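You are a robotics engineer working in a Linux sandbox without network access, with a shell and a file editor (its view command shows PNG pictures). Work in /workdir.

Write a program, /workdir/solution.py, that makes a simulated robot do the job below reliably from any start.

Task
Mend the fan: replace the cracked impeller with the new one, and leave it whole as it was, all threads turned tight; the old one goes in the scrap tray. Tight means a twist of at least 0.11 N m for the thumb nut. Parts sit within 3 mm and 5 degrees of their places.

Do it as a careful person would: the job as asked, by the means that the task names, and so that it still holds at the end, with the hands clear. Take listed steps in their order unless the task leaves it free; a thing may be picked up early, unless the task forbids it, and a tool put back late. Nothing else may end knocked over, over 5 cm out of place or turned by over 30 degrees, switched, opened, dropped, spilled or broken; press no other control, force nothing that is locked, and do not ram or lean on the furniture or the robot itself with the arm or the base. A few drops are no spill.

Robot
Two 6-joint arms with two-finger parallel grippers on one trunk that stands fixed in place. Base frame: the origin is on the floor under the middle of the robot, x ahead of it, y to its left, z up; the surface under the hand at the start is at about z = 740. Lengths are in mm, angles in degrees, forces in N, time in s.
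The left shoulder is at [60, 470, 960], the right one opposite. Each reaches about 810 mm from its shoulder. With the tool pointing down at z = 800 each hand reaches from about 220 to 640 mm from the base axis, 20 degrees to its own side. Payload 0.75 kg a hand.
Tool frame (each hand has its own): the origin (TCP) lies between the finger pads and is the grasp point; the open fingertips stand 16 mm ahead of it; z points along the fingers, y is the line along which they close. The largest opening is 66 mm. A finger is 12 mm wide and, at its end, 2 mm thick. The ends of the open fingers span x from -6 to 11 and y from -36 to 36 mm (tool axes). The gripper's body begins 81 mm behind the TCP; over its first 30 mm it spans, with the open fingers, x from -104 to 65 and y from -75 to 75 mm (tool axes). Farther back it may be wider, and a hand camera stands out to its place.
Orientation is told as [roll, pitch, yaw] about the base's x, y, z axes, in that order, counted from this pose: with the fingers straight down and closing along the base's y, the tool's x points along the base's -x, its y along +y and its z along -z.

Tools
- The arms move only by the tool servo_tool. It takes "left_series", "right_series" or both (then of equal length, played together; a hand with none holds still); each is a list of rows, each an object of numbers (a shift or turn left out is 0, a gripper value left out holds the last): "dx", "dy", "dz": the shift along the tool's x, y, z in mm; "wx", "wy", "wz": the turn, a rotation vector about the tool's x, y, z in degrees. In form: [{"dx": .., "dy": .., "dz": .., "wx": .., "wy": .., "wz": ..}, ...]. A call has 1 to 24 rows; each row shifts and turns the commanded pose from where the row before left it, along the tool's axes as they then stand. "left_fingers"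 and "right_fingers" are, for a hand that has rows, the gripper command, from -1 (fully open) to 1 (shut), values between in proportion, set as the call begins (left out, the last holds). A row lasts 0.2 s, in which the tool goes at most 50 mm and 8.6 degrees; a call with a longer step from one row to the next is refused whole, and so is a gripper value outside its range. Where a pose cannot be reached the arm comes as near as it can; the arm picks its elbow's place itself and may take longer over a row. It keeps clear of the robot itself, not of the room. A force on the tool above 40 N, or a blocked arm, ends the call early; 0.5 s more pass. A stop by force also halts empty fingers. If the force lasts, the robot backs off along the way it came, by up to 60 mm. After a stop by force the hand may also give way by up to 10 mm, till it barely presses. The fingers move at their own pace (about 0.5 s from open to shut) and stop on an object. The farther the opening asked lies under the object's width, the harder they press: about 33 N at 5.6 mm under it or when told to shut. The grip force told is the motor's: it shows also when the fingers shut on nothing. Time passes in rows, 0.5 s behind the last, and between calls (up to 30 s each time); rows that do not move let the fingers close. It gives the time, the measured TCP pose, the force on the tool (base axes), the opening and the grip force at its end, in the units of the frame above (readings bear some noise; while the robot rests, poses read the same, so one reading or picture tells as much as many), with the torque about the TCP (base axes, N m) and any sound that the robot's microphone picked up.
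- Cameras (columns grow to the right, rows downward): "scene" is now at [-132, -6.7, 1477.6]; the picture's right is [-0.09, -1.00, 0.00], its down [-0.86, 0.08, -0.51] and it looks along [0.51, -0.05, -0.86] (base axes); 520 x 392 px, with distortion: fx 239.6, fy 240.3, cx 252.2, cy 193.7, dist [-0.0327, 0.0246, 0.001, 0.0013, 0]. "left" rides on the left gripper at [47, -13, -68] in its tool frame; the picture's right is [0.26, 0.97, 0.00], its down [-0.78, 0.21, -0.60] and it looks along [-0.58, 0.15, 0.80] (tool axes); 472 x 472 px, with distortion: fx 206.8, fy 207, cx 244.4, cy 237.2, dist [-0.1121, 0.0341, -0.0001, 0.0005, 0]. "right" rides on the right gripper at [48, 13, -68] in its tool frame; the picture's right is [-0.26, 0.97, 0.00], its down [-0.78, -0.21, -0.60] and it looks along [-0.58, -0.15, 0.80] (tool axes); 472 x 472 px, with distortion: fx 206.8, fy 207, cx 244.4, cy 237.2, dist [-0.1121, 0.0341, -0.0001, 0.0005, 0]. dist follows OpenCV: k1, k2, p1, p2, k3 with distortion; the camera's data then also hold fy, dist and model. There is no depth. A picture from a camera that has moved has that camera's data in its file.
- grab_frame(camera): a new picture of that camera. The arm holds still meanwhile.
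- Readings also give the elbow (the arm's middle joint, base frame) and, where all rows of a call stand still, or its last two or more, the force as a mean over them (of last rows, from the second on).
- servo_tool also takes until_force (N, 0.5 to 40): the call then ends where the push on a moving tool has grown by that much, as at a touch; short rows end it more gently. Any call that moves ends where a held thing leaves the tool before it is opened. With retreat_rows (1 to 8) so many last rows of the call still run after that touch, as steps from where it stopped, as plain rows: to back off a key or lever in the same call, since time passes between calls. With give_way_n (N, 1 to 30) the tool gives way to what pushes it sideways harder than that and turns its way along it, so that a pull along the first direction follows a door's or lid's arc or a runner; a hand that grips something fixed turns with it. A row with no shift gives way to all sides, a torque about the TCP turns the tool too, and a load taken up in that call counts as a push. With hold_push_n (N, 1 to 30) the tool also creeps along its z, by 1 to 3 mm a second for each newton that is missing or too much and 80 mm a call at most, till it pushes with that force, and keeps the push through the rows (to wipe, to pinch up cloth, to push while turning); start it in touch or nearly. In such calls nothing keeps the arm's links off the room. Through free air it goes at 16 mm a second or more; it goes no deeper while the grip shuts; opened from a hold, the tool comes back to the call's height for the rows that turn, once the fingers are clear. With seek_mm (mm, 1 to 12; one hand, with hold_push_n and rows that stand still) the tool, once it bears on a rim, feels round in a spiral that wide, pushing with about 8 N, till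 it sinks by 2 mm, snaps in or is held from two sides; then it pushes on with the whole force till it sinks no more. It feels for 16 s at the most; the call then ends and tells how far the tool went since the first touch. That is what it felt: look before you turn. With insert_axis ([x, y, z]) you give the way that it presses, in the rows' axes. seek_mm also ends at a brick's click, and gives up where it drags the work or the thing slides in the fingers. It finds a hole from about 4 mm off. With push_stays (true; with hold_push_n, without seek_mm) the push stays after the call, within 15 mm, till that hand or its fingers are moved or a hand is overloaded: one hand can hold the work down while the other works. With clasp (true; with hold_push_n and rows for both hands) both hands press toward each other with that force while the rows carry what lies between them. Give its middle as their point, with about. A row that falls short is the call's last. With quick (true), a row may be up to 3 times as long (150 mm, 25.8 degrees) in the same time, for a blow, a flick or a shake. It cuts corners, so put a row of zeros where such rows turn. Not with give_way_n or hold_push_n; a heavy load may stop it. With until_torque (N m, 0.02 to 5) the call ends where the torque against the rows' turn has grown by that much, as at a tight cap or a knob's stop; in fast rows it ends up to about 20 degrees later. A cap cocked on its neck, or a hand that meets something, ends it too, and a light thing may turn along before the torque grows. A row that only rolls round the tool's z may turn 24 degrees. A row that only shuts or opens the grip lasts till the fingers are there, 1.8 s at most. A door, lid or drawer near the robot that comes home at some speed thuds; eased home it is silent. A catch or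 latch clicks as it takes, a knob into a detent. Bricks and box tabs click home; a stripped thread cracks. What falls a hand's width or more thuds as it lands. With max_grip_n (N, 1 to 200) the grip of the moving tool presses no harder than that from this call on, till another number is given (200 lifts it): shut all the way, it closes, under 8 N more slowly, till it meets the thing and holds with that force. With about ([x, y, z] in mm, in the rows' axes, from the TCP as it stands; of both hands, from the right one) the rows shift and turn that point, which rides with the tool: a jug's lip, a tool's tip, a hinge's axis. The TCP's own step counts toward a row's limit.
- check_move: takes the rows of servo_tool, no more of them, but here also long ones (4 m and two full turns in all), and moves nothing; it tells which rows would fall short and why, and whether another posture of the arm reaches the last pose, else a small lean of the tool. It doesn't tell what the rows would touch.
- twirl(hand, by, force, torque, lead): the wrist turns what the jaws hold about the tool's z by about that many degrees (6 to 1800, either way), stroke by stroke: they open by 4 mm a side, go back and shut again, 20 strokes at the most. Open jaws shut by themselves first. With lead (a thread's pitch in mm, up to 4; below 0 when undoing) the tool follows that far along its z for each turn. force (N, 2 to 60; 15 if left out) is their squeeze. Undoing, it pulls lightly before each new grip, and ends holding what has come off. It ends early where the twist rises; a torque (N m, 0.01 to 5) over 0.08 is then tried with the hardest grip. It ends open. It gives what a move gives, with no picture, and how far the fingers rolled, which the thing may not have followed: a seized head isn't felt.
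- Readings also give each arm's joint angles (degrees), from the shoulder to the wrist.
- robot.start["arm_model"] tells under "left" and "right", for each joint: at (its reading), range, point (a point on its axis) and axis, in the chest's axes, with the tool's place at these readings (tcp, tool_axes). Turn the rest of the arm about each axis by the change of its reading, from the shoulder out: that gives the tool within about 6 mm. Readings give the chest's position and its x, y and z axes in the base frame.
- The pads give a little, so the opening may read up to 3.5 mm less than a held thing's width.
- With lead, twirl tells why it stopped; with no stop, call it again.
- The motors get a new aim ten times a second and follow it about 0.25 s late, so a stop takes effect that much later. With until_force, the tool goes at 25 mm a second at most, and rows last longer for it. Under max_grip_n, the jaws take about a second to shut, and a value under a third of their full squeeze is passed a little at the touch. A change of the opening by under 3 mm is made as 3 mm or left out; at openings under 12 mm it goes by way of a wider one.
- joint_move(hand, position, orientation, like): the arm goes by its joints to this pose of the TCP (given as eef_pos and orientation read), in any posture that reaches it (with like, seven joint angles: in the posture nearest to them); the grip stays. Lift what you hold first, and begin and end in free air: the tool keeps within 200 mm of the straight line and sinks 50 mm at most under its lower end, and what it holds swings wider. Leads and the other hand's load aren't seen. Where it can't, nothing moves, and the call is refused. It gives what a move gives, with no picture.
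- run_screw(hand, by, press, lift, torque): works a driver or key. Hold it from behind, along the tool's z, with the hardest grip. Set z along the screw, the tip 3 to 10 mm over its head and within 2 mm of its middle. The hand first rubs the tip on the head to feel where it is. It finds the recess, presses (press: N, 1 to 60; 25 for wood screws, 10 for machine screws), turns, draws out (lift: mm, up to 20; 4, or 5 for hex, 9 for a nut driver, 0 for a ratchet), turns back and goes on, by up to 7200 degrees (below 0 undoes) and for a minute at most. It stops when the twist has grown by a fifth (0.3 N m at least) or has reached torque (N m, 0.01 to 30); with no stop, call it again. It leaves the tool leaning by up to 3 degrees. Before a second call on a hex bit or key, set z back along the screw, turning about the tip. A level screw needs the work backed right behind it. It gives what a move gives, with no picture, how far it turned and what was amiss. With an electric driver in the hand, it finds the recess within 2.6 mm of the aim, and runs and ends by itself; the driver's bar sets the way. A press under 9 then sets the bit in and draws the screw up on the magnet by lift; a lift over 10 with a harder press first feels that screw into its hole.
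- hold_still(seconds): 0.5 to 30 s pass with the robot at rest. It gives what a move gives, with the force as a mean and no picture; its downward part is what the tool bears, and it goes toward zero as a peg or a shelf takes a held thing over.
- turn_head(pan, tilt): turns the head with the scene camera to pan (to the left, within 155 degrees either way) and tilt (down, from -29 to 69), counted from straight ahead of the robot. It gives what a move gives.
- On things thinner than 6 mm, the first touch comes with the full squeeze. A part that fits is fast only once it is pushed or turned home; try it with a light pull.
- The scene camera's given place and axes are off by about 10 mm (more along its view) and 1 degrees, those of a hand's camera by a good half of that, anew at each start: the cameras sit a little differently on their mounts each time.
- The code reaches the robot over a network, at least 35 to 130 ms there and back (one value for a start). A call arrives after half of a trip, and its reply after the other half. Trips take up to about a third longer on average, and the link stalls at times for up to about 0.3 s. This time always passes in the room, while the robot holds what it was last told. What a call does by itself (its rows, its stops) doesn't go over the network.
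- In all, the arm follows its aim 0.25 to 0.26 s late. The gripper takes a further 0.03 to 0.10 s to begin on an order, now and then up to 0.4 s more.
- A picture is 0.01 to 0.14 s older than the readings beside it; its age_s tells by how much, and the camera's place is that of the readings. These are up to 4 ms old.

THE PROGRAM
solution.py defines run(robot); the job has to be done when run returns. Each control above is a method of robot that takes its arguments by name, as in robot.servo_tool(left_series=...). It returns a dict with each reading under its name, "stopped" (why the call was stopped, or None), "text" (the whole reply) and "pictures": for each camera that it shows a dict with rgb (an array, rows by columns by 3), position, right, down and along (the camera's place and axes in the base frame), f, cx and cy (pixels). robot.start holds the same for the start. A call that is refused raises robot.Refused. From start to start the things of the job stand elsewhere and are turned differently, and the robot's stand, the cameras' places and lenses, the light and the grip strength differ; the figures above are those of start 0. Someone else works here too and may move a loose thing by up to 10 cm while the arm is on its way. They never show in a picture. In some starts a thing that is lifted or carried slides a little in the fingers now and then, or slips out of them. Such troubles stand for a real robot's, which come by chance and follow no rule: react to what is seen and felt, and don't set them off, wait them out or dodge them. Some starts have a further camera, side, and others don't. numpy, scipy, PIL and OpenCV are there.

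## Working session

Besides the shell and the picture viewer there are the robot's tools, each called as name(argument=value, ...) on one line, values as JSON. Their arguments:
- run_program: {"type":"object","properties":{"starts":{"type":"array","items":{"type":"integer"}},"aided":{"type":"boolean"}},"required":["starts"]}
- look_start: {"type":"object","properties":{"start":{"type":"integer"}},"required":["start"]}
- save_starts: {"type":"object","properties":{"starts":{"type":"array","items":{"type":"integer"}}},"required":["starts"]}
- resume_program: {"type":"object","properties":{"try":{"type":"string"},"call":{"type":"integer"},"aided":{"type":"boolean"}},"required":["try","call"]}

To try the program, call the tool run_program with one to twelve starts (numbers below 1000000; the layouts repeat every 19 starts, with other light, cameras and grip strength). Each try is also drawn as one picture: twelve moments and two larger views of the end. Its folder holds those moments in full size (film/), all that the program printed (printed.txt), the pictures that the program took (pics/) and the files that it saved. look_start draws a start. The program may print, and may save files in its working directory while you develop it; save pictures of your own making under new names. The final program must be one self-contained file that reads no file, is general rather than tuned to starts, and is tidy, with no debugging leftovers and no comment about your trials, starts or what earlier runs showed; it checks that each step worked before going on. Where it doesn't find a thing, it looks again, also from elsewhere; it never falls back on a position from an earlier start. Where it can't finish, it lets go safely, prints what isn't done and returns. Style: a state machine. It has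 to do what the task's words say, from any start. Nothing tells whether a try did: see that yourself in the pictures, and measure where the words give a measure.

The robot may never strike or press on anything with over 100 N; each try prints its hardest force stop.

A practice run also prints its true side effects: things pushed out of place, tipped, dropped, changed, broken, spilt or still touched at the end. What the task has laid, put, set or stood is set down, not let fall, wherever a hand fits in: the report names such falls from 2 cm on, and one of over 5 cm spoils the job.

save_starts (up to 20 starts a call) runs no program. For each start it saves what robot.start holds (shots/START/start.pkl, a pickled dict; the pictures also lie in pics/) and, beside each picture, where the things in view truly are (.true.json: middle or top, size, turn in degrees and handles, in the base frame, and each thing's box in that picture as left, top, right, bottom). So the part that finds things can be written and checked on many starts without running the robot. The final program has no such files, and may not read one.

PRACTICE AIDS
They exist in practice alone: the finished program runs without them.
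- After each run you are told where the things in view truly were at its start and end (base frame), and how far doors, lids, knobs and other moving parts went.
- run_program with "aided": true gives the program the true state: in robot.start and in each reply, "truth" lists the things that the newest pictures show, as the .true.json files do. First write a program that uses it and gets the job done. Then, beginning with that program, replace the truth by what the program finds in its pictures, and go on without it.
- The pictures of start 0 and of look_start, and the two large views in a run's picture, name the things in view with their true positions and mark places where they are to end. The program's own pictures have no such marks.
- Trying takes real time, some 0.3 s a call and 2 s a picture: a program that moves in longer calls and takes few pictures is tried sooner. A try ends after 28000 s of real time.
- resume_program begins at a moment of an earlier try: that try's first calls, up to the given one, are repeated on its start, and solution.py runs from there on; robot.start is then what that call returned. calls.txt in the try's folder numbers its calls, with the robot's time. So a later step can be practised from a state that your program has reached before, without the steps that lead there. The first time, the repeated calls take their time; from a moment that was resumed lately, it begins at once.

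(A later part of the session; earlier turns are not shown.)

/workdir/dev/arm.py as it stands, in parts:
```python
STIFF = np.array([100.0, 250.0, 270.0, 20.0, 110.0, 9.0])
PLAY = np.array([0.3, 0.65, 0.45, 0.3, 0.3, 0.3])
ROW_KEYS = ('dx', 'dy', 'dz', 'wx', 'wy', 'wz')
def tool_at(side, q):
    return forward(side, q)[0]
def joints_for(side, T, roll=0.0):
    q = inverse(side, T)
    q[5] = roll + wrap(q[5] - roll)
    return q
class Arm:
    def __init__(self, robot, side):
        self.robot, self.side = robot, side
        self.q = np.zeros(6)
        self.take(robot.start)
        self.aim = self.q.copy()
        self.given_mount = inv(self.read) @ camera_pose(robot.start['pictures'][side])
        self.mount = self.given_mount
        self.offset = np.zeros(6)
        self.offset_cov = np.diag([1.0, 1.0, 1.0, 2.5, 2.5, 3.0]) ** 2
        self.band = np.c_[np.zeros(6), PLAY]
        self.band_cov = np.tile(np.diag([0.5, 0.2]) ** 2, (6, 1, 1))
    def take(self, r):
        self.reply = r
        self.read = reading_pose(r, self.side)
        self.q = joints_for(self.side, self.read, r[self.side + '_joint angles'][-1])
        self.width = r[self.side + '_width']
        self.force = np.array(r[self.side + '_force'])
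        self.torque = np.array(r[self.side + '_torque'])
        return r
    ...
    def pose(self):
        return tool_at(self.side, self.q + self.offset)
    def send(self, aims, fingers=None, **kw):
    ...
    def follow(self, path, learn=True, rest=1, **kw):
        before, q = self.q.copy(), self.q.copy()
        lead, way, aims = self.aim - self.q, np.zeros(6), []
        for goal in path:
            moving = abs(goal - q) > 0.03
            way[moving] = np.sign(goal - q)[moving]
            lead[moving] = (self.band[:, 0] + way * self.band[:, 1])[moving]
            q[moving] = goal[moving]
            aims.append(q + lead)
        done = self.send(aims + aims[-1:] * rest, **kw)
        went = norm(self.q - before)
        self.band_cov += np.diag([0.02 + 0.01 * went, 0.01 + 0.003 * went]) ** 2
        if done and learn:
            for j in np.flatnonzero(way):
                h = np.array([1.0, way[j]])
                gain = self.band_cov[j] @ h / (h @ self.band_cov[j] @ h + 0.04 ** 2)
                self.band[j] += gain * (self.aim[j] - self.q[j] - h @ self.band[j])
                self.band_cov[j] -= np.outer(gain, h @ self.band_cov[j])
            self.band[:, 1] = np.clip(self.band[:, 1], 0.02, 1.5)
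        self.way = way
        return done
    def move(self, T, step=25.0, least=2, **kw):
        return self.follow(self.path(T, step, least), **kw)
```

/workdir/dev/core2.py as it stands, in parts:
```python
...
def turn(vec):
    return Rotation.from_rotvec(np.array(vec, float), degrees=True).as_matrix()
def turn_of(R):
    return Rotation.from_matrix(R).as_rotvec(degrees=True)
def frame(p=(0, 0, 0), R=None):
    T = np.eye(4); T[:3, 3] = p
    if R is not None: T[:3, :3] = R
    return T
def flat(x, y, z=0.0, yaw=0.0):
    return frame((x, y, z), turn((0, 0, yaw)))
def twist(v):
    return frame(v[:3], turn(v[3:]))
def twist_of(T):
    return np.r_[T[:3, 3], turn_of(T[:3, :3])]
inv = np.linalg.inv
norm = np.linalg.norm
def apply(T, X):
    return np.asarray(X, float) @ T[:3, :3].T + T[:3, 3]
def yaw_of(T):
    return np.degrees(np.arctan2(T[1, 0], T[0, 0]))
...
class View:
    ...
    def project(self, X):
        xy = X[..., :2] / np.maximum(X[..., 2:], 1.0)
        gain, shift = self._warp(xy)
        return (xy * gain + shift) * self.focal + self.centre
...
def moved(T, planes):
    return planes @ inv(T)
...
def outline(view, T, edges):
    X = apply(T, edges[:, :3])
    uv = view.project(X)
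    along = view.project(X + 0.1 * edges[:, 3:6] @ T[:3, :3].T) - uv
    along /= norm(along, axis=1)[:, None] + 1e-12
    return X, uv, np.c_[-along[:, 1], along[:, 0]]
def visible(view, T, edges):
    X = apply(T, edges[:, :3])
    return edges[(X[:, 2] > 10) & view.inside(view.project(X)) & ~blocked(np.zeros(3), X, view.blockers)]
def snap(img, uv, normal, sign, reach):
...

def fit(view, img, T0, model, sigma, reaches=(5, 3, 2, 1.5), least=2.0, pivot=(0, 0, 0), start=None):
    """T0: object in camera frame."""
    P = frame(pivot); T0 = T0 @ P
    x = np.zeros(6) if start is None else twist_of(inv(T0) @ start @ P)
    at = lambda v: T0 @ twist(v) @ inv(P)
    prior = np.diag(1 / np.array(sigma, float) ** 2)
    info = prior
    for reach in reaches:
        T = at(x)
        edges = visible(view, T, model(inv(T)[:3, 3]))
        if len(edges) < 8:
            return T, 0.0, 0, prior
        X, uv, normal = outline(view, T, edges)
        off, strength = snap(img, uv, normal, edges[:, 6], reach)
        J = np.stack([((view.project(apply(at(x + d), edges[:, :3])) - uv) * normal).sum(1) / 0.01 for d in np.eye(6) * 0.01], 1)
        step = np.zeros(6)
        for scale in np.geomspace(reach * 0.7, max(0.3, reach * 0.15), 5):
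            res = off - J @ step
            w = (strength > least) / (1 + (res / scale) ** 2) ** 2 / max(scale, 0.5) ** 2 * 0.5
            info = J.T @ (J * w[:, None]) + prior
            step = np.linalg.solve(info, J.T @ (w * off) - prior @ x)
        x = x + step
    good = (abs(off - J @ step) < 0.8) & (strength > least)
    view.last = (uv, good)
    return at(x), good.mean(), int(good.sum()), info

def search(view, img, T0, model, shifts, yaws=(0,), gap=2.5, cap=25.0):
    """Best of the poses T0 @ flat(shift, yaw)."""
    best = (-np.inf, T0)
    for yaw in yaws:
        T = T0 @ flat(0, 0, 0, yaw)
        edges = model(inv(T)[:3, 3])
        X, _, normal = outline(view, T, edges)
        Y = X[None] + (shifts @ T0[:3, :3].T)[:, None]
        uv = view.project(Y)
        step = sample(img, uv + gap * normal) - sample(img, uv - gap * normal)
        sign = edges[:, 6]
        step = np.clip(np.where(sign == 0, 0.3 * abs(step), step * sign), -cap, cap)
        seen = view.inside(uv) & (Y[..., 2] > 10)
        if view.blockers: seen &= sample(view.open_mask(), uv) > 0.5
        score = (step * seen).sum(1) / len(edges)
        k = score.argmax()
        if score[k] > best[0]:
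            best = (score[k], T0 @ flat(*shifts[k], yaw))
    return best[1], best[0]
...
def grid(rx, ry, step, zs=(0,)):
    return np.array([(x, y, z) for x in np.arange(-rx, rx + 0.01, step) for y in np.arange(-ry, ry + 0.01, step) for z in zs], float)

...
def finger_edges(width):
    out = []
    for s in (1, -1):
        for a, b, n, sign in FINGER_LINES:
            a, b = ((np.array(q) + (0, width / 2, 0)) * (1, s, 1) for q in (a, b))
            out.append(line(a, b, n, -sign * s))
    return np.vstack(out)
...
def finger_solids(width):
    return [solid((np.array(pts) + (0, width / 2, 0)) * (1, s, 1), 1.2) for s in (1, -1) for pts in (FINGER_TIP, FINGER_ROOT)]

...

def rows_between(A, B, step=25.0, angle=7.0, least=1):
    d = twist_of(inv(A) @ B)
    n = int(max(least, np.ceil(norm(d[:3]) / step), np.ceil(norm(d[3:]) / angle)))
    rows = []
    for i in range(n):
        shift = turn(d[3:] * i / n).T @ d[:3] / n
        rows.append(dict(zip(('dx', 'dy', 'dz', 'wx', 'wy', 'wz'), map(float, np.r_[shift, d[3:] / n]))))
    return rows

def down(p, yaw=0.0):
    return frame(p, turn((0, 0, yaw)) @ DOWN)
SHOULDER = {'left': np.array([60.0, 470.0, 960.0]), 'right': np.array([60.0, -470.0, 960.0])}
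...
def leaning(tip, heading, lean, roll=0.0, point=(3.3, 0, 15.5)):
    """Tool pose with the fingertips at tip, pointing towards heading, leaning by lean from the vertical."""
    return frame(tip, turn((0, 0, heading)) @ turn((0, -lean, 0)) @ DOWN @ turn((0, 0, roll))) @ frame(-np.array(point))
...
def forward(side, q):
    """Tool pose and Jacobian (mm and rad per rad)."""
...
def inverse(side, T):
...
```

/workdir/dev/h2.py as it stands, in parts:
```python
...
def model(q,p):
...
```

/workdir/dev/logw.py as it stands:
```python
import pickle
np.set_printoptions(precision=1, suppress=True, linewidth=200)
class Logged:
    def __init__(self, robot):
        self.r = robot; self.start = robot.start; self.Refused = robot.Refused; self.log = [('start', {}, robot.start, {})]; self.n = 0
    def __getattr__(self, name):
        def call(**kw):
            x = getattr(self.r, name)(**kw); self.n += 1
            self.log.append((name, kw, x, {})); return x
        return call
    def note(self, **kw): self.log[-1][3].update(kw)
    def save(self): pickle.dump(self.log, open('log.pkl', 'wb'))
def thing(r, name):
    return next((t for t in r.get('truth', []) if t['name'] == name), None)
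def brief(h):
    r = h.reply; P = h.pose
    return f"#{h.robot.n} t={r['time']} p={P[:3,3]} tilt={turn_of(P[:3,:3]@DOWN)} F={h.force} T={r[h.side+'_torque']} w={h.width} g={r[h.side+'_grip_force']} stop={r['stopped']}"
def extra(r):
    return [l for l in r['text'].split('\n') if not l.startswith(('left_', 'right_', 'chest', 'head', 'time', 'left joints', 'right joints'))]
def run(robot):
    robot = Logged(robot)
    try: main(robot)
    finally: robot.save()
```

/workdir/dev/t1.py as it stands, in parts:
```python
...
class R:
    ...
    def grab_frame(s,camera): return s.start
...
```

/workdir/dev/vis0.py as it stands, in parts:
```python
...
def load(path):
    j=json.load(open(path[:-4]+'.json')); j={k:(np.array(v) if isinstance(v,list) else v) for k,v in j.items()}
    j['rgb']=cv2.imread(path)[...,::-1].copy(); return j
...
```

```bash
cd /workdir/dev; cat > q2.py <<'E'
exec(open('core2.py').read()); exec(open('logw.py').read())
np.set_printoptions(precision=2)
import sys
L=pickle.load(open(f'../runs/{sys.argv[1]}/log.pkl','rb'))
pq=None;pa=None
for i,(name,kw,r,nt) in enumerate(L):
    if 'aim' in nt:
        if pq is not None and int(sys.argv[2])<=i<=int(sys.argv[3]):
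            print(i,len(kw['right_series']),' | '.join(f"{nt['aim'][j]-pa[j]:5.2f} {nt['q'][j]-pq[j]:5.2f} L{nt['aim'][j]-nt['q'][j]:5.2f} e{nt['q'][j]-nt['goal'][j]:5.2f}" for j in (0,1,2,4)))
        pq=nt['q'];pa=nt['aim']
E
python3 q2.py 013_start0 5 45
```

```text
5 3  0.00  0.00 L-0.17 e 0.00 | -0.19 -0.10 L-1.55 e 0.19 |  0.98  0.11 L 0.35 e-0.33 | -0.17 -0.01 L-0.10 e 0.28
6 3  0.00 -0.03 L-0.14 e-0.03 | -0.09  0.02 L-1.67 e 0.21 |  0.33  0.22 L 0.46 e-0.11 | -0.19 -0.03 L-0.25 e 0.25
7 3 -0.66 -0.39 L-0.41 e 0.03 | -0.80 -1.13 L-1.34 e-0.22 |  1.08  1.38 L 0.16 e 0.25 | -0.45 -0.56 L-0.14 e 0.01
8 3  0.00 -0.07 L-0.34 e-0.04 |  1.81  0.21 L 0.25 e-0.01 | -1.48 -0.71 L-0.61 e-0.46 |  0.00 -0.03 L-0.11 e-0.03
9 3  0.20 -0.02 L-0.11 e-0.06 |  0.00  0.18 L 0.08 e 0.17 |  1.39  0.08 L 0.71 e-0.38 |  0.00  0.38 L-0.48 e 0.35
10 8 -0.88 -0.82 L-0.17 e-0.22 | 11.56 11.49 L 0.14 e 0.11 | -18.88 -17.44 L-0.73 e 0.09 |  6.64  6.03 L 0.12 e 0.02
11 3  0.43  0.03 L 0.23 e-0.19 | -1.77 -0.09 L-1.54 e 0.03 | -0.09 -0.34 L-0.48 e-0.25 |  0.00  0.16 L-0.04 e 0.18
12 3  0.17  0.23 L 0.17 e 0.04 |  0.00 -0.19 L-1.35 e-0.16 |  1.33  1.32 L-0.47 e 1.07 | -0.29 -0.81 L 0.48 e-0.63
13 8  1.34  1.40 L 0.11 e 0.07 | -11.57 -11.37 L-1.55 e 0.01 | 17.26 16.42 L 0.36 e-0.77 | -6.27 -5.50 L-0.29 e 0.58
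14 3 -0.42 -0.04 L-0.26 e 0.03 |  0.00 -0.26 L-1.29 e-0.25 |  0.75  1.04 L 0.07 e 0.27 | -0.57 -0.92 L 0.06 e-0.33
15 3 -0.03 -0.02 L-0.27 e 0.01 |  1.67  0.32 L 0.06 e 0.07 | -0.53 -0.17 L-0.28 e 0.09 |  0.32  0.48 L-0.10 e 0.15
16 4  2.14  1.69 L 0.17 e-0.06 | -3.68 -2.19 L-1.43 e-0.13 |  4.98  4.59 L 0.11 e 0.05 | -2.79 -2.76 L-0.13 e 0.03
17 3  0.06  0.17 L 0.06 e 0.11 |  1.68  0.22 L 0.03 e 0.09 | -0.47 -0.13 L-0.22 e-0.08 |  0.00  0.10 L-0.22 e 0.13
18 3 -0.44 -0.13 L-0.25 e-0.02 | -1.58  0.02 L-1.58 e 0.12 |  0.44 -0.06 L 0.28 e-0.14 | -0.03 -0.02 L-0.23 e 0.11
19 3 -1.21 -1.28 L-0.18 e-0.07 | -2.02 -1.89 L-1.71 e 0.18 |  3.04  2.64 L 0.68 e-0.45 | -1.07 -0.89 L-0.41 e 0.22
20 3  0.40  0.23 L-0.01 e 0.15 | -0.14 -0.14 L-1.71 e 0.04 |  0.34  0.27 L 0.74 e-0.18 | -0.17 -0.12 L-0.46 e 0.10
21 3 -0.37 -0.18 L-0.21 e-0.02 | -0.02 -0.32 L-1.41 e-0.28 |  0.10  0.62 L 0.22 e 0.44 | -0.06 -0.53 L 0.01 e-0.43
22 5 -0.59 -0.49 L-0.31 e 0.10 |  7.06  5.46 L 0.19 e-0.16 | -10.67 -9.93 L-0.52 e 0.43 |  4.88  4.69 L 0.21 e-0.32
23 3 -0.09 -0.11 L-0.29 e-0.01 |  0.15  0.03 L 0.31 e-0.13 | -0.41 -0.05 L-0.88 e 0.39 |  0.31  0.02 L 0.49 e-0.30
24 3  0.00 -0.03 L-0.27 e-0.04 |  0.07  0.41 L-0.02 e 0.28 | -0.22 -0.85 L-0.26 e-0.46 |  0.17  0.74 L-0.08 e 0.44
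25 4 -1.83 -1.60 L-0.50 e 0.20 | -1.67 -0.09 L-1.61 e 0.12 | -0.25 -0.27 L-0.24 e-0.21 |  0.00  0.10 L-0.17 e 0.10
26 3 -0.14 -0.30 L-0.34 e-0.11 | -0.11 -0.29 L-1.43 e-0.17 |  0.73  0.37 L 0.12 e 0.16 |  0.02 -0.22 L 0.07 e-0.13
27 3  0.35  0.03 L-0.02 e-0.08 |  1.71  0.29 L-0.00 e 0.12 | -0.60 -0.27 L-0.21 e-0.11 |  0.19  0.30 L-0.04 e 0.17
28 4 -0.67 -0.31 L-0.39 e 0.01 |  3.96  3.71 L 0.25 e-0.22 | -4.40 -3.88 L-0.73 e 0.48 |  0.34  0.09 L 0.21 e-0.17
29 3  0.00 -0.14 L-0.25 e-0.13 |  0.18  0.12 L 0.31 e-0.10 | -0.39 -0.37 L-0.75 e 0.11 |  0.14  0.03 L 0.32 e-0.14
30 3  0.34 -0.00 L 0.10 e-0.13 |  0.06  0.03 L 0.33 e-0.07 | -0.06 -0.05 L-0.76 e 0.06 |  0.08  0.02 L 0.38 e-0.12
31 8  2.20  2.08 L 0.22 e-0.15 | -7.95 -6.07 L-1.55 e 0.22 |  3.33  2.43 L 0.14 e-0.33 |  3.60  3.51 L 0.47 e-0.16
32 3  0.13  0.38 L-0.03 e 0.23 | -0.20 -0.44 L-1.31 e-0.23 |  0.30  0.66 L-0.22 e 0.34 |  0.14 -0.08 L 0.69 e-0.24
33 3 -0.56 -0.39 L-0.20 e-0.16 |  1.80  0.08 L 0.41 e-0.14 | -0.81 -0.04 L-0.99 e 0.30 |  0.14  0.38 L 0.45 e 0.15
34 5  0.44  0.15 L 0.09 e-0.01 |  1.72  2.22 L-0.10 e 0.48 |  3.80  2.09 L 0.72 e-0.85 | -5.08 -4.17 L-0.47 e 0.81
35 3  0.00  0.05 L 0.04 e 0.04 | -2.03 -0.42 L-1.70 e 0.06 |  0.70  0.90 L 0.52 e 0.06 | -0.74 -1.01 L-0.19 e-0.20
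36 3 -0.31 -0.01 L-0.25 e 0.03 | -0.02 -0.05 L-1.67 e 0.01 | -1.10 -0.17 L-0.42 e-0.12 |  0.76  0.67 L-0.11 e 0.47
37 5  0.00  0.01 L-0.27 e 0.04 | -1.62 -1.72 L-1.56 e-0.11 | -3.14 -3.06 L-0.49 e 0.05 |  4.45  4.20 L 0.14 e-0.16
38 3 -0.02 -0.04 L-0.26 e 0.01 |  1.73 -0.04 L 0.21 e-0.16 | -0.04  0.03 L-0.57 e 0.09 |  0.13 -0.04 L 0.32 e-0.20
39 3  0.00  0.01 L-0.26 e 0.01 |  0.13  0.22 L 0.12 e 0.06 | -0.05 -0.23 L-0.40 e-0.14 |  0.11  0.37 L 0.06 e 0.17
40 5  0.00 -0.08 L-0.19 e-0.06 |  1.57  1.22 L 0.47 e-0.32 |  4.30  4.11 L-0.21 e 0.75 | -5.27 -5.47 L 0.26 e-0.48
41 3  0.32  0.12 L 0.02 e 0.05 |  0.28  0.51 L 0.23 e 0.19 | -1.35 -0.63 L-0.93 e 0.11 |  0.58  0.53 L 0.31 e 0.05
42 3 -0.36  0.02 L-0.35 e 0.07 | -1.87 -0.13 L-1.50 e 0.06 | -0.09 -0.25 L-0.77 e-0.14 | -0.16 -0.06 L 0.21 e-0.01
43 5 -0.06  0.04 L-0.46 e 0.11 | -1.65 -1.82 L-1.33 e-0.16 | -3.15 -2.94 L-0.98 e 0.15 |  4.94  4.67 L 0.48 e-0.16
44 3 -0.10 -0.17 L-0.38 e-0.06 |  1.88  0.22 L 0.33 e 0.06 | -0.12 -0.39 L-0.71 e-0.24 |  0.14  0.12 L 0.50 e-0.04
45 3  0.41  0.15 L-0.11 e 0.09 | -1.76  0.05 L-1.49 e 0.12 |  0.83 -0.07 L 0.19 e-0.31 |  0.03  0.29 L 0.24 e 0.25
```

```bash
cd /workdir/dev; cat > x9.py <<'E'
def main(robot):
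    np.set_printoptions(precision=1,linewidth=250)
    h=Arm(robot,'right'); C=down((380,-100,900),49)
    h.move(C); h.move(C)
    for row,k in (({'dx':-0.4},0),({'dy':0.4},1),({'dz':0.4},2)):
        h.take(robot.servo_tool(right_series=[{a:b*6 for a,b in row.items()}]*8)); P=h.read; out=[]
        for i in range(28):
            h.take(robot.servo_tool(right_series=[row if i<22 else {},{}])); out.append(twist_of(inv(P)@h.read))
        out=np.array(out); print(row); print(*[f'{v:.1f}' for v in out[:,k]]); print(*[f'{v:.1f}' for v in out[:,(k+2)%3]])
E
cat core2.py arm.py logw.py x9.py > ../solution.py
```

```text
(no output)
```

run_program(starts=[0], aided=true)

```text
start 0: the program ran to its end; ended at 94 s after 89 calls; force stops 0; side effects: none; picture: runs/014_start0/film.png
truly, at the start (base frame, mm): fan housing middle [441.0, -162.0, 768.0], turned -146.0 degrees; new impeller middle [499.0, -401.0, 756.0], turned -47.0 degrees; thumb nut middle [441.0, -162.0, 797.0], turned -146.0 degrees; fan guard middle [441.0, -162.0, 801.0], turned -146.0 degrees; cracked impeller middle [440.0, -163.0, 774.0], turned -146.0 degrees; fan scrap top [470.0, 188.0, 744.0], turned -116.0 degrees; scrap tray middle [470.0, 188.0, 752.0], turned -116.0 degrees
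truly, at the end (base frame, mm): fan housing middle [441.0, -162.0, 768.0], turned -146.0 degrees; new impeller middle [499.0, -401.0, 756.0], turned -47.0 degrees; thumb nut middle [441.0, -162.0, 797.0], turned -146.0 degrees; fan guard middle [441.0, -162.0, 801.0], turned -146.0 degrees; cracked impeller middle [440.0, -163.0, 774.0], turned -146.0 degrees; fan scrap top [470.0, 188.0, 744.0], turned -116.0 degrees; scrap tray middle [470.0, 188.0, 752.0], turned -116.0 degrees
{'dx': -0.4}
-0.4 -0.5 -0.7 -0.8 -0.9 -1.8 -2.6 -3.3 -3.3 -3.5 -4.3 -5.1 -5.3 -5.7 -6.1 -6.3 -6.4 -6.4 -7.4 -7.5 -7.7 -7.7 -7.9 -8.0 -8.1 -8.2 -8.2 -8.4
-0.1 0.5 0.8 0.8 0.7 0.5 0.5 0.4 0.3 0.3 -0.3 0.6 0.2 -0.5 0.3 0.3 0.2 0.6 0.5 0.4 0.4 0.7 0.7 0.7 0.7 0.7 0.7 0.8
{'dy': 0.4}
0.1 1.2 1.4 1.8 2.9 3.4 3.4 3.5 5.2 5.2 5.9 5.9 6.6 7.2 7.3 7.3 7.4 7.4 8.9 9.0 9.1 10.6 10.7 10.7 10.8 10.8 10.8 10.9
-0.1 -0.1 -0.8 -0.8 -0.8 -0.9 -0.9 -1.0 -1.1 -1.1 -1.1 -1.1 -1.2 -1.1 -1.2 -1.4 -1.4 -1.4 -1.4 -1.4 -1.4 -1.2 -1.2 -1.2 -1.2 -1.2 -1.2 -1.2
{'dz': 0.4}
0.6 1.9 2.2 2.7 2.9 3.2 3.5 4.0 4.2 4.4 4.6 4.6 4.8 5.1 5.5 5.8 7.2 7.6 8.1 9.4 9.7 9.9 10.0 10.2 10.4 10.5 10.7 10.9
0.1 0.0 0.0 0.0 -0.0 -0.0 0.2 0.2 -0.1 0.0 -0.0 0.1 0.2 0.1 0.2 0.2 0.4 0.5 0.4 0.1 0.1 0.0 0.3 0.3 0.3 0.3 0.3 0.3
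```

```bash
cd /workdir/dev; python3 - <<'E'
s=open('core2.py').read()
a=s.index('def fit('); b=s.index('def search(')
s=s[:a]+'''def fit(view, img, place, model, cov, reaches=(5, 3, 2, 1.5), least=2.0, start=None):
    x = np.zeros(len(cov)) if start is None else np.array(start, float)
    prior = inv(cov)
    for reach in reaches:
        T = place(x)
        edges = visible(view, T, model(inv(T)[:3, 3]))
        if len(edges) < 8:
            return x, cov, 0.0, 0
        X, uv, normal = outline(view, T, edges)
        off, strength = snap(img, uv, normal, edges[:, 6], reach)
        J = np.stack([((view.project(apply(place(x + d), edges[:, :3])) - uv) * normal).sum(1) / 0.01 for d in np.eye(len(x)) * 0.01], 1)
        step = np.zeros(len(x))
        for scale in np.geomspace(reach * 0.7, max(0.3, reach * 0.15), 5):
            res = off - J @ step
            w = (strength > least) / (1 + (res / scale) ** 2) ** 2 / max(scale, 0.5) ** 2 * 0.5
            info = J.T @ (J * w[:, None]) + prior
            step = np.linalg.solve(info, J.T @ (w * off) - prior @ x)
        x = x + step
    good = (abs(off - J @ step) < 0.8) & (strength > least)
    view.last = (uv, good)
    return x, inv(info), float(good.mean()), int(good.sum())

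'''+s[b:]
a=s.index('def rows_between'); b=s.index('def down(p')
s=s[:a]+s[b:]
open('core2.py','w').write(s)
s=open('arm.py').read()
s=s.replace("+ 0.04 ** 2)","+ 0.15 ** 2)").replace("PLAY = np.array([0.3, 0.65, 0.45, 0.3, 0.3, 0.3])","PLAY = np.array([0.15, 0.8, 0.33, 0.12, 0.08, 0.06])").replace("np.diag([0.5, 0.2])","np.diag([0.5, 0.1])").replace("0.01 + 0.003 * went","0.005 + 0.001 * went")
s=s.replace("""        if done and learn:""","""        self.offset_cov += np.diag(OFFSET_DRIFT ** 2) * min(went, 60.0) / 30.0
        if done and learn:""").replace("ROW_KEYS =","OFFSET_DRIFT = np.array([0.1, 0.2, 0.3, 0.3, 0.3, 0.2])\nROW_KEYS =")
s+='''    def error(self, T):
        d = inv(T) @ self.pose
        return d[:3, 3], turn_of(d[:3, :3])
    def settle(self, T, side=0.7, along=1.5, tries=8, step=10.0):
        for i in range(tries):
            shift, lean = self.error(T)
            if norm(shift[:2]) < side and abs(shift[2]) < along and norm(lean) < 1.0:
                return True
            self.move(T, step)
        return False
    def fingers(self, width, rows=3, **kw):
        return self.send([self.aim] * rows, fingers=np.clip(1 - width / 33.0, -1, 1), **kw)
    def push(self, force, at=(0, 0, 0), rows=3):
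        T, J = forward(self.side, self.q)
        force = np.array(force, float)
        torque = J.T @ np.r_[force, np.cross(T[:3, :3] @ np.array(at, float), force)] / 1000
        return self.send([self.aim + np.degrees(torque / STIFF) * (i + 1) / rows for i in range(rows)])
    def slacken(self, rows=3):
        goal = self.q + self.band[:, 0]
        return self.send([self.aim + (goal - self.aim) * (i + 1) / rows for i in range(rows)])
    def look(self):
        view = View(self.robot.grab_frame(camera=self.side)['pictures'][self.side])
        view.blockers = [moved(inv(self.mount), s) for s in finger_solids(self.width)]
        view.q = joints_for(self.side, view.pose @ inv(self.given_mount), self.q[5])
        view.q = self.q.copy()
        self.robot.note(q=view.q, offset=self.offset.copy(), mount=self.mount, width=self.width, side=self.side)
        return view
    def calibrate(self):
        view = self.look(); view.blockers = []
        edges = finger_edges(self.width)
        img = view.rgb.max(2)
        T0 = inv(self.given_mount)
        shifts = grid(15, 15, 1.0, np.arange(-20, 21, 4)) @ T0[:3, :3]
        T, score = search(view, np.log(img + 8), T0, lambda eye: edges, shifts, gap=3, cap=0.6)
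        place = lambda v: twist(v) @ T0
        x, _, share, n = fit(view, img, place, lambda eye: edges, np.diag([5, 5, 5, .4, .4, .4]) ** 2, (6, 3, 2, 1.5), start=twist_of(T @ inv(T0)))
        self.mount = inv(place(x))
        return share
    def track(self, obj, model, slack=(2, 2, 1), reaches=(6, 4, 2, 1.5), wide=False, view=None, img=None):
        view = view or self.look()
        img = view.rgb[..., 2] if img is None else img(view.rgb)
        place = lambda v: inv(tool_at(self.side, view.q + self.offset + v[:6]) @ self.mount) @ obj @ flat(v[6], v[7], 0, v[8])
        cov = np.diag(np.r_[np.zeros(6), slack] ** 2.0); cov[:6, :6] = self.offset_cov
        start = np.zeros(9)
        if wide:
            T0 = place(start)
            d = twist_of(inv(T0) @ search(view, img, T0, model, grid(30, 30, 3), np.arange(-9, 10, 3))[0])
            start[6:] = d[[0, 1, 5]]
        x, cov, share, n = fit(view, img, place, model, cov, reaches, start=start)
        self.offset, self.offset_cov = self.offset + x[:6], cov[:6, :6]
        obj = obj @ flat(x[6], x[7], 0, x[8])
        self.robot.note(offset=self.offset.copy(), obj=obj, share=share)
        return obj, round(share, 2)
'''
open('arm.py','w').write(s)
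E
cat > op.py <<'E'
def tr(r,names): return [(t['name'][4:8],*[int(v) for v in t['centre']],int(t['yaw']),t['tilt']) for t in r['truth'] if t['name'] in names]
def sh(h,names=('fan housing','fan guard'),s=''):
    r=h.reply; print(f"#{h.robot.n} {s} p={h.pose[:3,3]} F={h.force} Tz={h.torque[2]} w={h.width}",[e[:130] for e in extra(r)] or '',tr(r,names))
up=lambda T,z: frame((0,0,z))@T
def press(g,wants):
    for want in wants: g.push((np.array([0,0,-want])+g.force)*[.5,.5,.9],at=(3,0,15))
def opening(robot):
    h=Arm(robot,'right'); g=Arm(robot,'left'); t=thing(robot.start,'fan housing'); H=flat(*t['centre'][:2],740,t['yaw'])
    h.calibrate(); g.calibrate()
    tip=apply(H,(60,-40,13)); head=np.degrees(np.arctan2(*(tip-SHOULDER['left'])[1::-1]))
    P=leaning(tip,head,33,160)
    g.move(up(leaning(tip,head,20,80),170),fingers=1)
    g.move(up(P,110))
    H,s=g.track(H,closed_fan_edges,(1,1,.5),(10,8,5,3,2,1.5),wide=True)
    g.move(up(P,15)); g.settle(up(P,2),1.5,2)
    press(g,(10,18,26,30,32,32))
    h.move(down(H[:3,3]+[0,0,170],20)); 
    H,s=h.track(H,closed_fan_edges,(1,1,.5),(10,8,5,3,2,1.5),wide=True)
    h.move(down(H[:3,3]+[0,0,115],20)); H,s=h.track(H,closed_fan_edges)
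    G=down(H[:3,3]+[0,0,89+15-14],20)@frame((-2.5,0,0))
    h.settle(G); h.fingers(0,4)
    for i in range(12):
        h.push([0,0,4])
        if h.pose[2,3]>845: break
    h.move(up(G,60))
    g.take(h.reply); g.slacken(); g.move(up(P,20))
    P=leaning(apply(H,(78,-52,13)),head,33,160); g.move(up(P,20)); g.settle(up(P,2),1.5,2); press(g,(10,18,22))
    Q=frame((-120,-180,0))@G
    h.move(up(Q,40)); h.move(up(Q,-25)); h.move(up(Q,-35),step=2,learn=False)
    h.fingers(66); h.slacken(); h.move(up(Q,60))
    return h,g,H
def roll(h,q6,rise=0,step=20):
    n=int(np.ceil(abs(q6-h.aim[5])/step)); a=h.aim.copy()
    b=joints_for(h.side,up(tool_at(h.side,a),rise),a[5]); b[5]=q6
    return h.send([a+(b-a)*(i+1)/n for i in range(n)])
def spun(h,p,q6):
    T=down(p,0); return T@frame(R=turn((0,0,q6-inverse(h.side,T)[5])))
E
cat > x10.py <<'E'
def main(robot):
    h,g,H=opening(robot)
    h.move(down(H[:3,3]+[0,0,120],20)); H,s=h.track(H,plate_edges); print(s,h.offset)
    N=('fan housing','thumb nut')
    z=64+15-10
    h.fingers(38); h.move(spun(h,H[:3,3]+[0,0,z+15],0)); H,s=h.track(H,plate_edges); 
    h.settle(spun(h,H[:3,3]+[0,0,z],0)); H,s=h.track(H,plate_edges); 
    for i in range(10):
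        h.settle(spun(h,H[:3,3]+[0,0,z],150)); h.slacken(1); h.fingers(0)
        roll(h,-150,0.8); z0=h.pose[2,3]
        h.move(up(h.pose,4),learn=False); sh(h,N,round(h.pose[2,3]-z0,1))
        if h.pose[2,3]>z0+2.5: break
        h.slacken(1); h.fingers(36); roll(h,150); z+=0.8
    h.move(up(h.pose,15)); h.look(); roll(h,20); h.look(); h.move(up(h.pose,30)); h.look(); sh(h,N)
    Q=down((300,-230,740+(z-6-50)),20)
    h.move(up(Q,70)); h.look(); h.move(up(Q,6)); h.look(); h.move(up(Q,-3),step=2,learn=False); sh(h,N); h.fingers(50); h.slacken(); h.look(); h.move(up(Q,20)); h.look(); h.move(up(Q,80)); h.look(); sh(h,N)
    h.move(down(H[:3,3]+[0,0,100],20)); H,s=h.track(H,plate_edges)
    N=('fan housing','cracked impeller')
    h.fingers(40); h.settle(down(H[:3,3]+[0,0,50+15-10],20)@frame((-2,0,0))); H,s=h.track(H,plate_edges); h.fingers(0); sh(h,N); h.look()
    for i in range(4):
        h.move(up(h.pose,5),learn=False); sh(h,N)
    h.move(up(h.pose,40)); h.look(); sh(h,N)
    Q=down((560,-280,740+55-18),20)
    h.move(up(Q,70)); h.move(up(Q,6)); h.move(up(Q,-3),step=2,learn=False); h.fingers(66); h.slacken(); h.move(up(Q,70)); h.look(); sh(h,N)
    c=H[:3,3]
    for T in (down(c+[0,0,100],20),down(c+[0,0,60],20),down(c+[0,0,60],-40),down(c+[-40,-40,60],40),leaning(c+[-30,-30,70],40,-20)):
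        h.move(T); H,s=h.track(H,plate_edges); print(s,end=' ')
    c=np.r_[thing(robot.start,'new impeller')['centre'][:2],740]
    h.move(up(h.pose,60))
    for T in (down(c+[0,0,110],20),down(c+[0,0,55],20),down(c+[0,0,55],-60),down(c+[-60,0,40],0),leaning(c+[-30,0,50],0,-20)):
        h.move(T); h.look()
E
cat core2.py arm.py logw.py op.py x10.py > ../solution.py
```

```text
(no output)
```

run_program(starts=[0], aided=true)

```text
start 0: the program ran to its end; ended at 304 s after 218 calls; force stops 9, the hardest at 50 N; side effects: none; picture: runs/015_start0/film.png
truly, at the start (base frame, mm): fan housing middle [441.0, -162.0, 768.0], turned -146.0 degrees; new impeller middle [499.0, -401.0, 756.0], turned -47.0 degrees; thumb nut middle [441.0, -162.0, 797.0], turned -146.0 degrees; fan guard middle [441.0, -162.0, 801.0], turned -146.0 degrees; cracked impeller middle [440.0, -163.0, 774.0], turned -146.0 degrees; fan scrap top [470.0, 188.0, 744.0], turned -116.0 degrees; scrap tray middle [470.0, 188.0, 752.0], turned -116.0 degrees
truly, at the end (base frame, mm): fan housing middle [584.0, -277.0, 774.0], turned -133.0 degrees; new impeller middle [494.0, -402.0, 757.0], turned -43.0 degrees; thumb nut middle [296.0, -237.0, 747.0], turned -134.0 degrees; fan guard middle [321.0, -345.0, 768.0], turned -146.0 degrees; cracked impeller middle [584.0, -278.0, 780.0], turned -118.0 degrees; scrap tray middle [470.0, 188.0, 752.0], turned -116.0 degrees; leaflet middle [826.0, -255.0, 873.0], turned -73.0 degrees
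  812.7] F=[  2.7   0.5 -11.5] Tz=-0.06 w=22.3  [('hous', 440, -166, 769, -148, 1), ('b nu', 440, -165, 800, 39, 1)]
#111 1.1 p=[ 441.1 -165.4  813.7] F=[  3.1   1.1 -11.2] Tz=-0.01 w=22.3  [('hous', 440, -167, 769, -149, 1), ('b nu', 439, -167, 801, -16, 0)]
#126 0.8 p=[ 443.3 -167.5  814.1] F=[  1.5  -1.2 -13.4] Tz=0.03 w=22.0  [('hous', 439, -170, 769, -151, 1), ('b nu', 439, -170, 802, -75, 1)]
#135 1.5 p=[ 445.5 -169.2  816.5] F=[  3.6  -0.1 -12. ] Tz=0.0 w=20.1  [('hous', 439, -172, 771, -152, 1), ('b nu', 438, -172, 805, 143, 1)]
#143 1.8 p=[ 448.1 -170.   819. ] F=[  6.1   2.  -11.3] Tz=0.03 w=18.0  [('hous', 439, -174, 772, -154, 2), ('b nu', 438, -173, 806, -39, 2)]
#152 6.3 p=[ 437.  -164.   823.9] F=[-0.1 -0.5 -2.1] Tz=0.0 w=22.3  [('hous', 445, -170, 768, -153, 0), ('b nu', 444, -164, 809, 35, 1)]
#158  p=[ 436.8 -162.9  874.5] F=[ 0.5  0.4 -2.4] Tz=-0.04 w=22.3  [('hous', 445, -170, 768, -153, 0), ('b nu', 433, -167, 859, -134, 2)]
#163  p=[ 301.9 -233.   761. ] F=[-13.6 -19.1  30.6] Tz=0.55 w=22.0  [('hous', 445, -170, 768, -153, 0), ('b nu', 296, -237, 747, -134, 0)]
#170  p=[ 303.5 -226.3  841.1] F=[ 0.1  0.6 -3. ] Tz=-0.01 w=50.2  [('hous', 445, -170, 768, -153, 0), ('b nu', 296, -237, 747, -134, 0)]
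#183  p=[ 446.4 -157.8  809.3] F=[ 1.1 -0.7 -0.2] Tz=-0.02 w=5.0 ['stops so far: 7, the hardest at 50 N'] [('hous', 442, -163, 768, -151, 0), ('ked ', 441, -163, 774, -137, 0)]
#185  p=[ 447.3 -156.7  809.6] F=[-3.9 -2.6 -4.5] Tz=0.0 w=5.0 ['stops so far: 7, the hardest at 50 N'] [('hous', 443, -162, 768, -151, 0), ('ked ', 442, -162, 774, -136, 0)]
#186  p=[ 449.6 -154.7  811.2] F=[-3.9 -3.2 -3.8] Tz=0.02 w=5.0 ['stops so far: 7, the hardest at 50 N'] [('hous', 445, -160, 770, -150, 1), ('ked ', 444, -160, 776, -136, 1)]
#187  p=[ 450.8 -153.5  812.1] F=[-5.  -3.5 -5.4] Tz=0.04 w=5.0 ['stops so far: 7, the hardest at 50 N'] [('hous', 447, -158, 771, -150, 1), ('ked ', 446, -159, 777, -135, 1)]
#188  p=[ 452.3 -152.   813.1] F=[-5.  -3.  -5.6] Tz=0.02 w=5.0 ['stops so far: 7, the hardest at 50 N'] [('hous', 449, -156, 772, -149, 2), ('ked ', 448, -157, 777, -135, 2)]
#190  p=[ 449.2 -153.7  822.6] F=[  2.2   2.1 -13.5] Tz=-0.02 w=5.0 ['stops so far: 7, the hardest at 50 N'] [('hous', 447, -159, 781, -150, 6), ('ked ', 445, -159, 786, -135, 6)]
#197  p=[ 564.5 -273.9  856.8] F=[ 0.1  0.  -2.7] Tz=0.02 w=66.0 ['stops so far: 9, the hardest at 50 N'] [('hous', 567, -279, 774, -141, 4), ('ked ', 567, -280, 781, -125, 4)]
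0.07 0.08 0.08 0.04 0.07
```

```bash
cd /workdir/dev; cat > lg.py <<'E'
exec(open('core2.py').read()); exec(open('logw.py').read())
import sys
L=pickle.load(open(f'../runs/{sys.argv[1]}/log.pkl','rb'))
a,b=int(sys.argv[2]),int(sys.argv[3]); sides=sys.argv[4:] or ['left','right']
for i,(name,kw,r,nt) in enumerate(L):
    if not a<=i<=b: continue
    if name=='grab_frame':
        print(i,'look',kw['camera'],*[f"{k}={np.round(v,2) if k!='obj' else np.round(np.r_[v[:3,3],yaw_of(v)],1)}" for k,v in nt.items() if k in('offset','share','obj')]); continue
    who=''.join(k[0]+str(len(v)) for k,v in kw.items() if k.endswith('_series')) or name
    print(i,who,*[f"{np.array(r[s+'_eef_pos'])} F{np.array(r[s+'_force'])} w{r[s+'_width']}" for s in sides],(r['stopped'] or '')[:90])
E
python3 - <<'E'
import pickle
L=pickle.load(open('/workdir/runs/015_start0/log.pkl','rb'))
print([(i,r['stopped'][:150]) for i,(n,k,r,_) in enumerate(L) if r.get('stopped')])
E
head -8 ../runs/015_start0/printed.txt; python3 lg.py 015_start0 3 60
```

```text
[(175, 'stopped in row 3 (right hand): the force on the tool passed its limit at 49 N (the readings are from after the stop); the commanded pose is now the me'), (176, 'stopped in row 3 (right hand): the force on the tool passed its limit at 46 N (the readings are from after the stop); the commanded pose is now the me'), (177, 'stopped in row 3 (right hand): the force on the tool passed its limit at 49 N (the readings are from after the stop); the commanded pose is now the me'), (178, 'stopped in row 3 (right hand): the force on the tool passed its limit at 50 N (the readings are from after the stop); the commanded pose is now the me'), (179, 'stopped in row 3 (right hand): the force on the tool passed its limit at 42 N (the readings are from after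 the stop); the commanded pose is now the me'), (180, 'stopped in row 3 (right hand): the force on the tool passed its limit at 44 N (the readings are from after the stop); the commanded pose is now the me'), (181, 'stopped in row 3 (right hand): the force on the tool passed its limit at 42 N (the readings are from after the stop); the commanded pose is now the me'), (192, 'stopped in row 5 (right hand): the force on the tool passed its limit at 43 N (the readings are from after the stop); the commanded pose is now the me'), (193, 'stopped in row 24 (right hand): the force on the tool passed its limit at 41 N (the readings are from after the stop); the commanded pose is now the m')]
0.75 [-0.6  0.2 -1.   1.5  1.8 -3. ]
#79 0.6 p=[ 438.9 -161.5  811.6] F=[  1.7   2.3 -12.5] Tz=-0.06 w=23.2  [('hous', 441, -163, 768, -147, 0), ('b nu', 441, -163, 798, 158, 0)]
#89 0.8 p=[ 438.9 -162.6  811.5] F=[  2.3   0.  -12.4] Tz=-0.03 w=23.9  [('hous', 441, -164, 769, -147, 0), ('b nu', 441, -164, 799, 100, 0)]
#99 0.8 p=[ 440.3 -163.5  812.7] F=[  2.7   0.5 -11.5] Tz=-0.06 w=22.3  [('hous', 440, -166, 769, -148, 1), ('b nu', 440, -165, 800, 39, 1)]
#111 1.1 p=[ 441.1 -165.4  813.7] F=[  3.1   1.1 -11.2] Tz=-0.01 w=22.3  [('hous', 440, -167, 769, -149, 1), ('b nu', 439, -167, 801, -16, 0)]
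#126 0.8 p=[ 443.3 -167.5  814.1] F=[  1.5  -1.2 -13.4] Tz=0.03 w=22.0  [('hous', 439, -170, 769, -151, 1), ('b nu', 439, -170, 802, -75, 1)]
#135 1.5 p=[ 445.5 -169.2  816.5] F=[  3.6  -0.1 -12. ] Tz=0.0 w=20.1  [('hous', 439, -172, 771, -152, 1), ('b nu', 438, -172, 805, 143, 1)]
#143 1.8 p=[ 448.1 -170.   819. ] F=[  6.1   2.  -11.3] Tz=0.03 w=18.0  [('hous', 439, -174, 772, -154, 2), ('b nu', 438, -173, 806, -39, 2)]
3 l24 [337.9 -96.7 951.1] F[ 1.  -0.4  0.8] w0.0 [ 402.6 -424.   995.5] F[ 0.  -0.4  0.5] w66.0 
4 l2 [339.6 -98.1 941. ] F[-3.3  5.4  0. ] w0.0 [ 402.6 -424.   995.5] F[-0.5 -0.5  0.9] w66.0 
5 l19 [ 370.9 -140.7  873.9] F[ 0.8 -2.8  1.7] w0.0 [ 402.6 -424.   995.4] F[-0.1 -0.2 -0.3] w66.0 
6 look left offset=[ 0.6  0.5 -1.1 -2.7  1.7 -1.5] obj=[ 440.7 -161.1  740.  -146.4] share=0.85
7 l5 [ 362.3 -150.3  789. ] F[-0.9  0.3  1.3] w0.0 [ 402.6 -424.   995.4] F[ 0.  -0.9  0.4] w66.0 
8 l4 [ 359.2 -150.5  769.2] F[-1.2  2.   1.5] w0.0 [ 402.6 -424.   995.4] F[ 0.8  0.4 -0.3] w66.0 
9 l3 [ 355.3 -145.5  766. ] F[-3.6  6.   3.7] w0.0 [ 402.6 -424.   995.4] F[ 0.7 -0.4 -0.5] w66.0 
10 l3 [ 354.8 -148.9  765.7] F[-4.5  8.8  4.5] w0.0 [ 402.6 -424.   995.3] F[-0.5 -0.7  0.2] w66.0 
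11 l3 [ 355.  -148.5  765.6] F[  4.2 -10.8   5.5] w0.0 [ 402.6 -424.   995.3] F[-0.3  0.1  0.3] w66.0 
12 l3 [ 354.9 -147.8  765.8] F[  3.5 -11.    3.7] w0.0 [ 402.6 -424.   995.3] F[ 0.1  0.2 -0.7] w66.0 
13 l3 [ 354.9 -147.7  765.8] F[ 1.3 -6.7  4.2] w0.0 [ 402.6 -424.   995.3] F[-0.2  0.7 -0.2] w66.0 
14 l3 [ 355.  -147.6  765.9] F[ 0.  -5.2  2.5] w0.0 [ 402.6 -424.   995.3] F[ 0.3 -0.1 -0.1] w66.0 
15 l3 [ 355.1 -146.9  765.7] F[-2.1 -2.5  5. ] w0.0 [ 402.6 -424.   995.3] F[-0.4 -0.8  0. ] w66.0 
16 l3 [ 355.4 -146.7  765.6] F[-2.7  3.7  7.9] w0.0 [ 402.6 -424.   995.3] F[ 0.   0.  -0.5] w66.0 
17 l3 [ 355.6 -147.2  765.5] F[ 1.1  1.5 19.2] w0.0 [ 402.7 -424.   995.3] F[ 0.1 -0.1  0.8] w66.0 
18 l3 [ 356.1 -147.2  765.3] F[-1.4  4.6 30.5] w0.0 [ 402.7 -424.   995.3] F[-0.3  0.1  0.2] w66.0 
19 l3 [ 356.  -147.1  765.3] F[-1.9  3.8 30.7] w0.0 [ 402.7 -424.   995.3] F[ 0.3 -0.9  0.3] w66.0 
20 l3 [ 356.1 -147.1  765.3] F[ 2.2 -2.4 30. ] w0.0 [ 402.7 -424.   995.3] F[-0.3 -0.3 -0.3] w66.0 
21 l3 [ 356.5 -147.4  765.1] F[ 2.1 -4.3 34.8] w0.0 [ 402.7 -424.   995.2] F[-0.2  0.  -0.3] w66.0 
22 r13 [ 356.3 -147.2  765.3] F[ 0.2  0.9 28.5] w0.0 [ 439.1 -160.3  904.2] F[-5.1 -3.9 -0.5] w66.0 
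23 look right offset=[-0.5  0.3 -1.   1.3  1.6 -2.9] obj=[ 440.3 -161.3  740.  -146.5] share=0.92
24 r4 [ 356.3 -147.2  765.3] F[ 0.9  0.8 29.2] w0.0 [ 442.8 -162.3  854.9] F[0.8 0.9 2.1] w66.0 
25 look right offset=[-0.6  0.2 -0.9  1.5  1.6 -3. ] obj=[ 440.4 -161.1  740.  -146.7] share=0.77
26 r4 [ 356.3 -147.2  765.2] F[ 0.1  1.7 29.2] w0.0 [ 445.  -160.7  827.5] F[1.4 0.5 1.8] w66.0 
27 r3 [ 356.3 -147.2  765.2] F[ 0.5  1.2 28.6] w0.0 [ 443.7 -160.3  826.5] F[-2.  -1.2  1.2] w66.0 
28 r3 [ 356.3 -147.2  765.2] F[ 0.1  1.6 30.9] w0.0 [ 442.6 -161.3  825.7] F[ 4.7  3.7 -2. ] w66.0 
29 r3 [ 356.3 -147.2  765.2] F[-0.8  1.3 30.2] w0.0 [ 442.9 -161.2  826.1] F[ 0.8 -0.4 -3.3] w66.0 
30 r3 [ 356.3 -147.2  765.2] F[ 1.3  1.6 29.9] w0.0 [ 442.9 -160.3  826.8] F[ 1.   0.9 -3. ] w66.0 
31 r3 [ 356.3 -147.3  765.2] F[-0.3  1.6 30.1] w0.0 [ 443.  -159.5  827.3] F[-2.9 -1.1  0.1] w66.0 
32 r4 [ 356.5 -147.4  765. ] F[ 2.7 -3.6 33.8] w0.0 [ 443.5 -159.1  829. ] F[-2.  -1.5  6. ] w30.4 
33 r3 [ 356.4 -147.3  765.1] F[ 2.3 -0.6 34.5] w0.0 [ 443.4 -159.1  829.1] F[-4.3 -3.9 -4. ] w30.4 
34 r3 [ 356.4 -147.3  765.1] F[ 3.  -2.7 34. ] w0.0 [ 443.4 -159.   829.1] F[-2.6 -1.6 -2.9] w30.4 
35 r3 [ 356.4 -147.3  765.1] F[ 3.  -2.9 33.4] w0.0 [ 443.4 -159.   829.2] F[-0.7 -0.3 -6.1] w30.4 
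36 r3 [ 356.4 -147.3  765.2] F[ 3.1 -3.4 33.2] w0.0 [ 443.3 -158.9  829.3] F[ -3.   -3.2 -10.6] w30.4 
37 r3 [ 356.4 -147.3  765.2] F[ 2.4 -4.1 33.1] w0.0 [ 443.2 -158.8  829.5] F[ -4.   -3.6 -14.9] w30.4 
38 r3 [ 356.4 -147.2  765.2] F[ 3.  -2.4 32.3] w0.0 [ 443.  -158.4  829.5] F[ -2.   -1.3 -14. ] w30.4 
39 r3 [ 356.5 -147.1  765.2] F[ 3.9 -3.8 30.3] w0.0 [ 452.7 -152.1  848.4] F[ 1.2 -0.2 -2.7] w30.4 
40 r3 [ 356.5 -147.1  765.2] F[ 2.2 -4.6 31.4] w0.0 [ 442.8 -159.2  886.2] F[ 0.2  1.1 -2.2] w30.4 
41 l3 [ 358.  -149.   766.3] F[ 2.1 -5.   2.1] w0.0 [ 443.2 -159.2  887. ] F[ 0.5  0.8 -2.7] w30.4 
42 l3 [ 359.6 -143.1  771.8] F[-2.4  4.6 -0.3] w0.0 [ 443.4 -159.1  887.5] F[ 0.8  0.5 -1.9] w30.4 
43 l3 [ 356.3 -162.6  798. ] F[-3.4  8.3  1.2] w0.0 [ 443.2 -158.9  887.8] F[ 1.   0.4 -2.7] w30.4 
44 l5 [ 346.  -172.8  783.9] F[-1.8  3.   1.8] w0.0 [ 443.6 -158.9  888.4] F[ 1.1  0.9 -2.4] w30.4 
45 l4 [ 353.  -152.7  765.2] F[  3.8 -10.3   1.3] w0.0 [ 443.8 -158.8  888.9] F[ 0.9  1.1 -2.6] w30.4 
46 l3 [ 339.3 -166.7  775.8] F[-3.7  8.1  0.6] w0.0 [ 443.8 -158.6  889.4] F[-0.1  0.1 -1.8] w30.4 
47 l3 [ 345.9 -153.8  765.1] F[ 1.8 -7.4  1.6] w0.0 [ 443.9 -158.6  889.7] F[ 1.2  0.7 -1.6] w30.4 
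48 l3 [ 346.4 -153.6  765.3] F[  4.5 -10.1   0.7] w0.0 [ 444.4 -158.7  890.2] F[ 1.5  0.4 -2.5] w30.4 
49 l3 [ 336.4 -151.4  767.5] F[-2.9  6.6  2.2] w0.0 [ 444.5 -158.6  890.6] F[ 1.5  1.3 -1.8] w30.4 
50 l3 [ 340.  -150.9  765.3] F[ 1.3 -7.5  3.3] w0.0 [ 444.5 -158.5  890.8] F[ 2.   1.2 -1.8] w30.4 
51 l3 [ 364.9 -149.2  776.7] F[ 1.7 -1.7 -1.7] w0.0 [ 444.6 -158.5  891.1] F[ 0.9  1.3 -2.4] w30.4 
52 l3 [ 358.7 -146.6  768.1] F[ 1.1 -2.6  0.5] w0.0 [ 444.5 -158.4  891.4] F[ 1.3  1.  -1.1] w30.4 
53 l3 [ 357.6 -146.2  765.4] F[ 1.8  0.1 18.2] w0.0 [ 444.6 -158.4  891.7] F[ 1.   1.  -2.5] w30.4 
54 l3 [ 357.9 -146.   765.3] F[ 5.4 -4.5 23.6] w0.0 [ 444.7 -158.4  891.9] F[ 1.7  1.2 -1.6] w30.4 
55 r10 [ 357.9 -146.   765.3] F[ 3.9 -4.3 22.1] w0.0 [ 324.2 -338.5  871.3] F[ 3.6  2.1 -1. ] w30.4 
56 r4 [ 357.9 -146.   765.3] F[ 3.6 -4.9 22.6] w0.0 [ 321.3 -342.5  802.5] F[-0.2  0.   1.4] w30.4 
57 r6 [ 358.  -146.   765.3] F[ 4.8 -6.2 20. ] w0.0 [ 323.1 -342.6  796.6] F[-2.7 -2.9 17.7] w30.4 
58 r3 [ 357.9 -145.9  765.3] F[ 4.2 -3.4 22. ] w0.0 [ 323.1 -342.4  796.7] F[-1.5  0.2 -0.2] w66.0 
59 r3 [ 357.9 -145.9  765.3] F[ 4.1 -3.6 21.7] w0.0 [ 322.2 -343.1  796.1] F[-0.6 -0.2 -0.4] w66.0 
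60 r5 [ 357.9 -145.9  765.3] F[ 3.6 -3.4 21.5] w0.0 [ 323.8 -341.4  886.1] F[ 0.   0.3 -3.8] w66.0 
```

```bash
cd /workdir/dev; ls ../runs/015_start0/pics/*.png | xargs -n1 basename | sed 's/.png//' | tr '\n' ' '; F=$(ls ../runs/015_start0/pics/*right.png | tail -24); F2=$(echo "$F" | sed -n '1,3p;5,9p;11,12p;20,24p'); python3 mont.py $F2 -c 5 -s 1 --crop 80 60 400 380 -r -g 0.75 -o /tmp/m.png
```

```text
000_left 000_right 000_scene 001_right 002_left 008_left 029_right 031_right 077_right 080_right 084_right 185_right 187_right 189_right 192_right 194_right 198_right 200_right 202_right 204_right 215_right 217_right 224_right 232_right 234_right 236_right 238_right 240_right 242_right 246_right 248_right 250_right 252_right 254_right 
```

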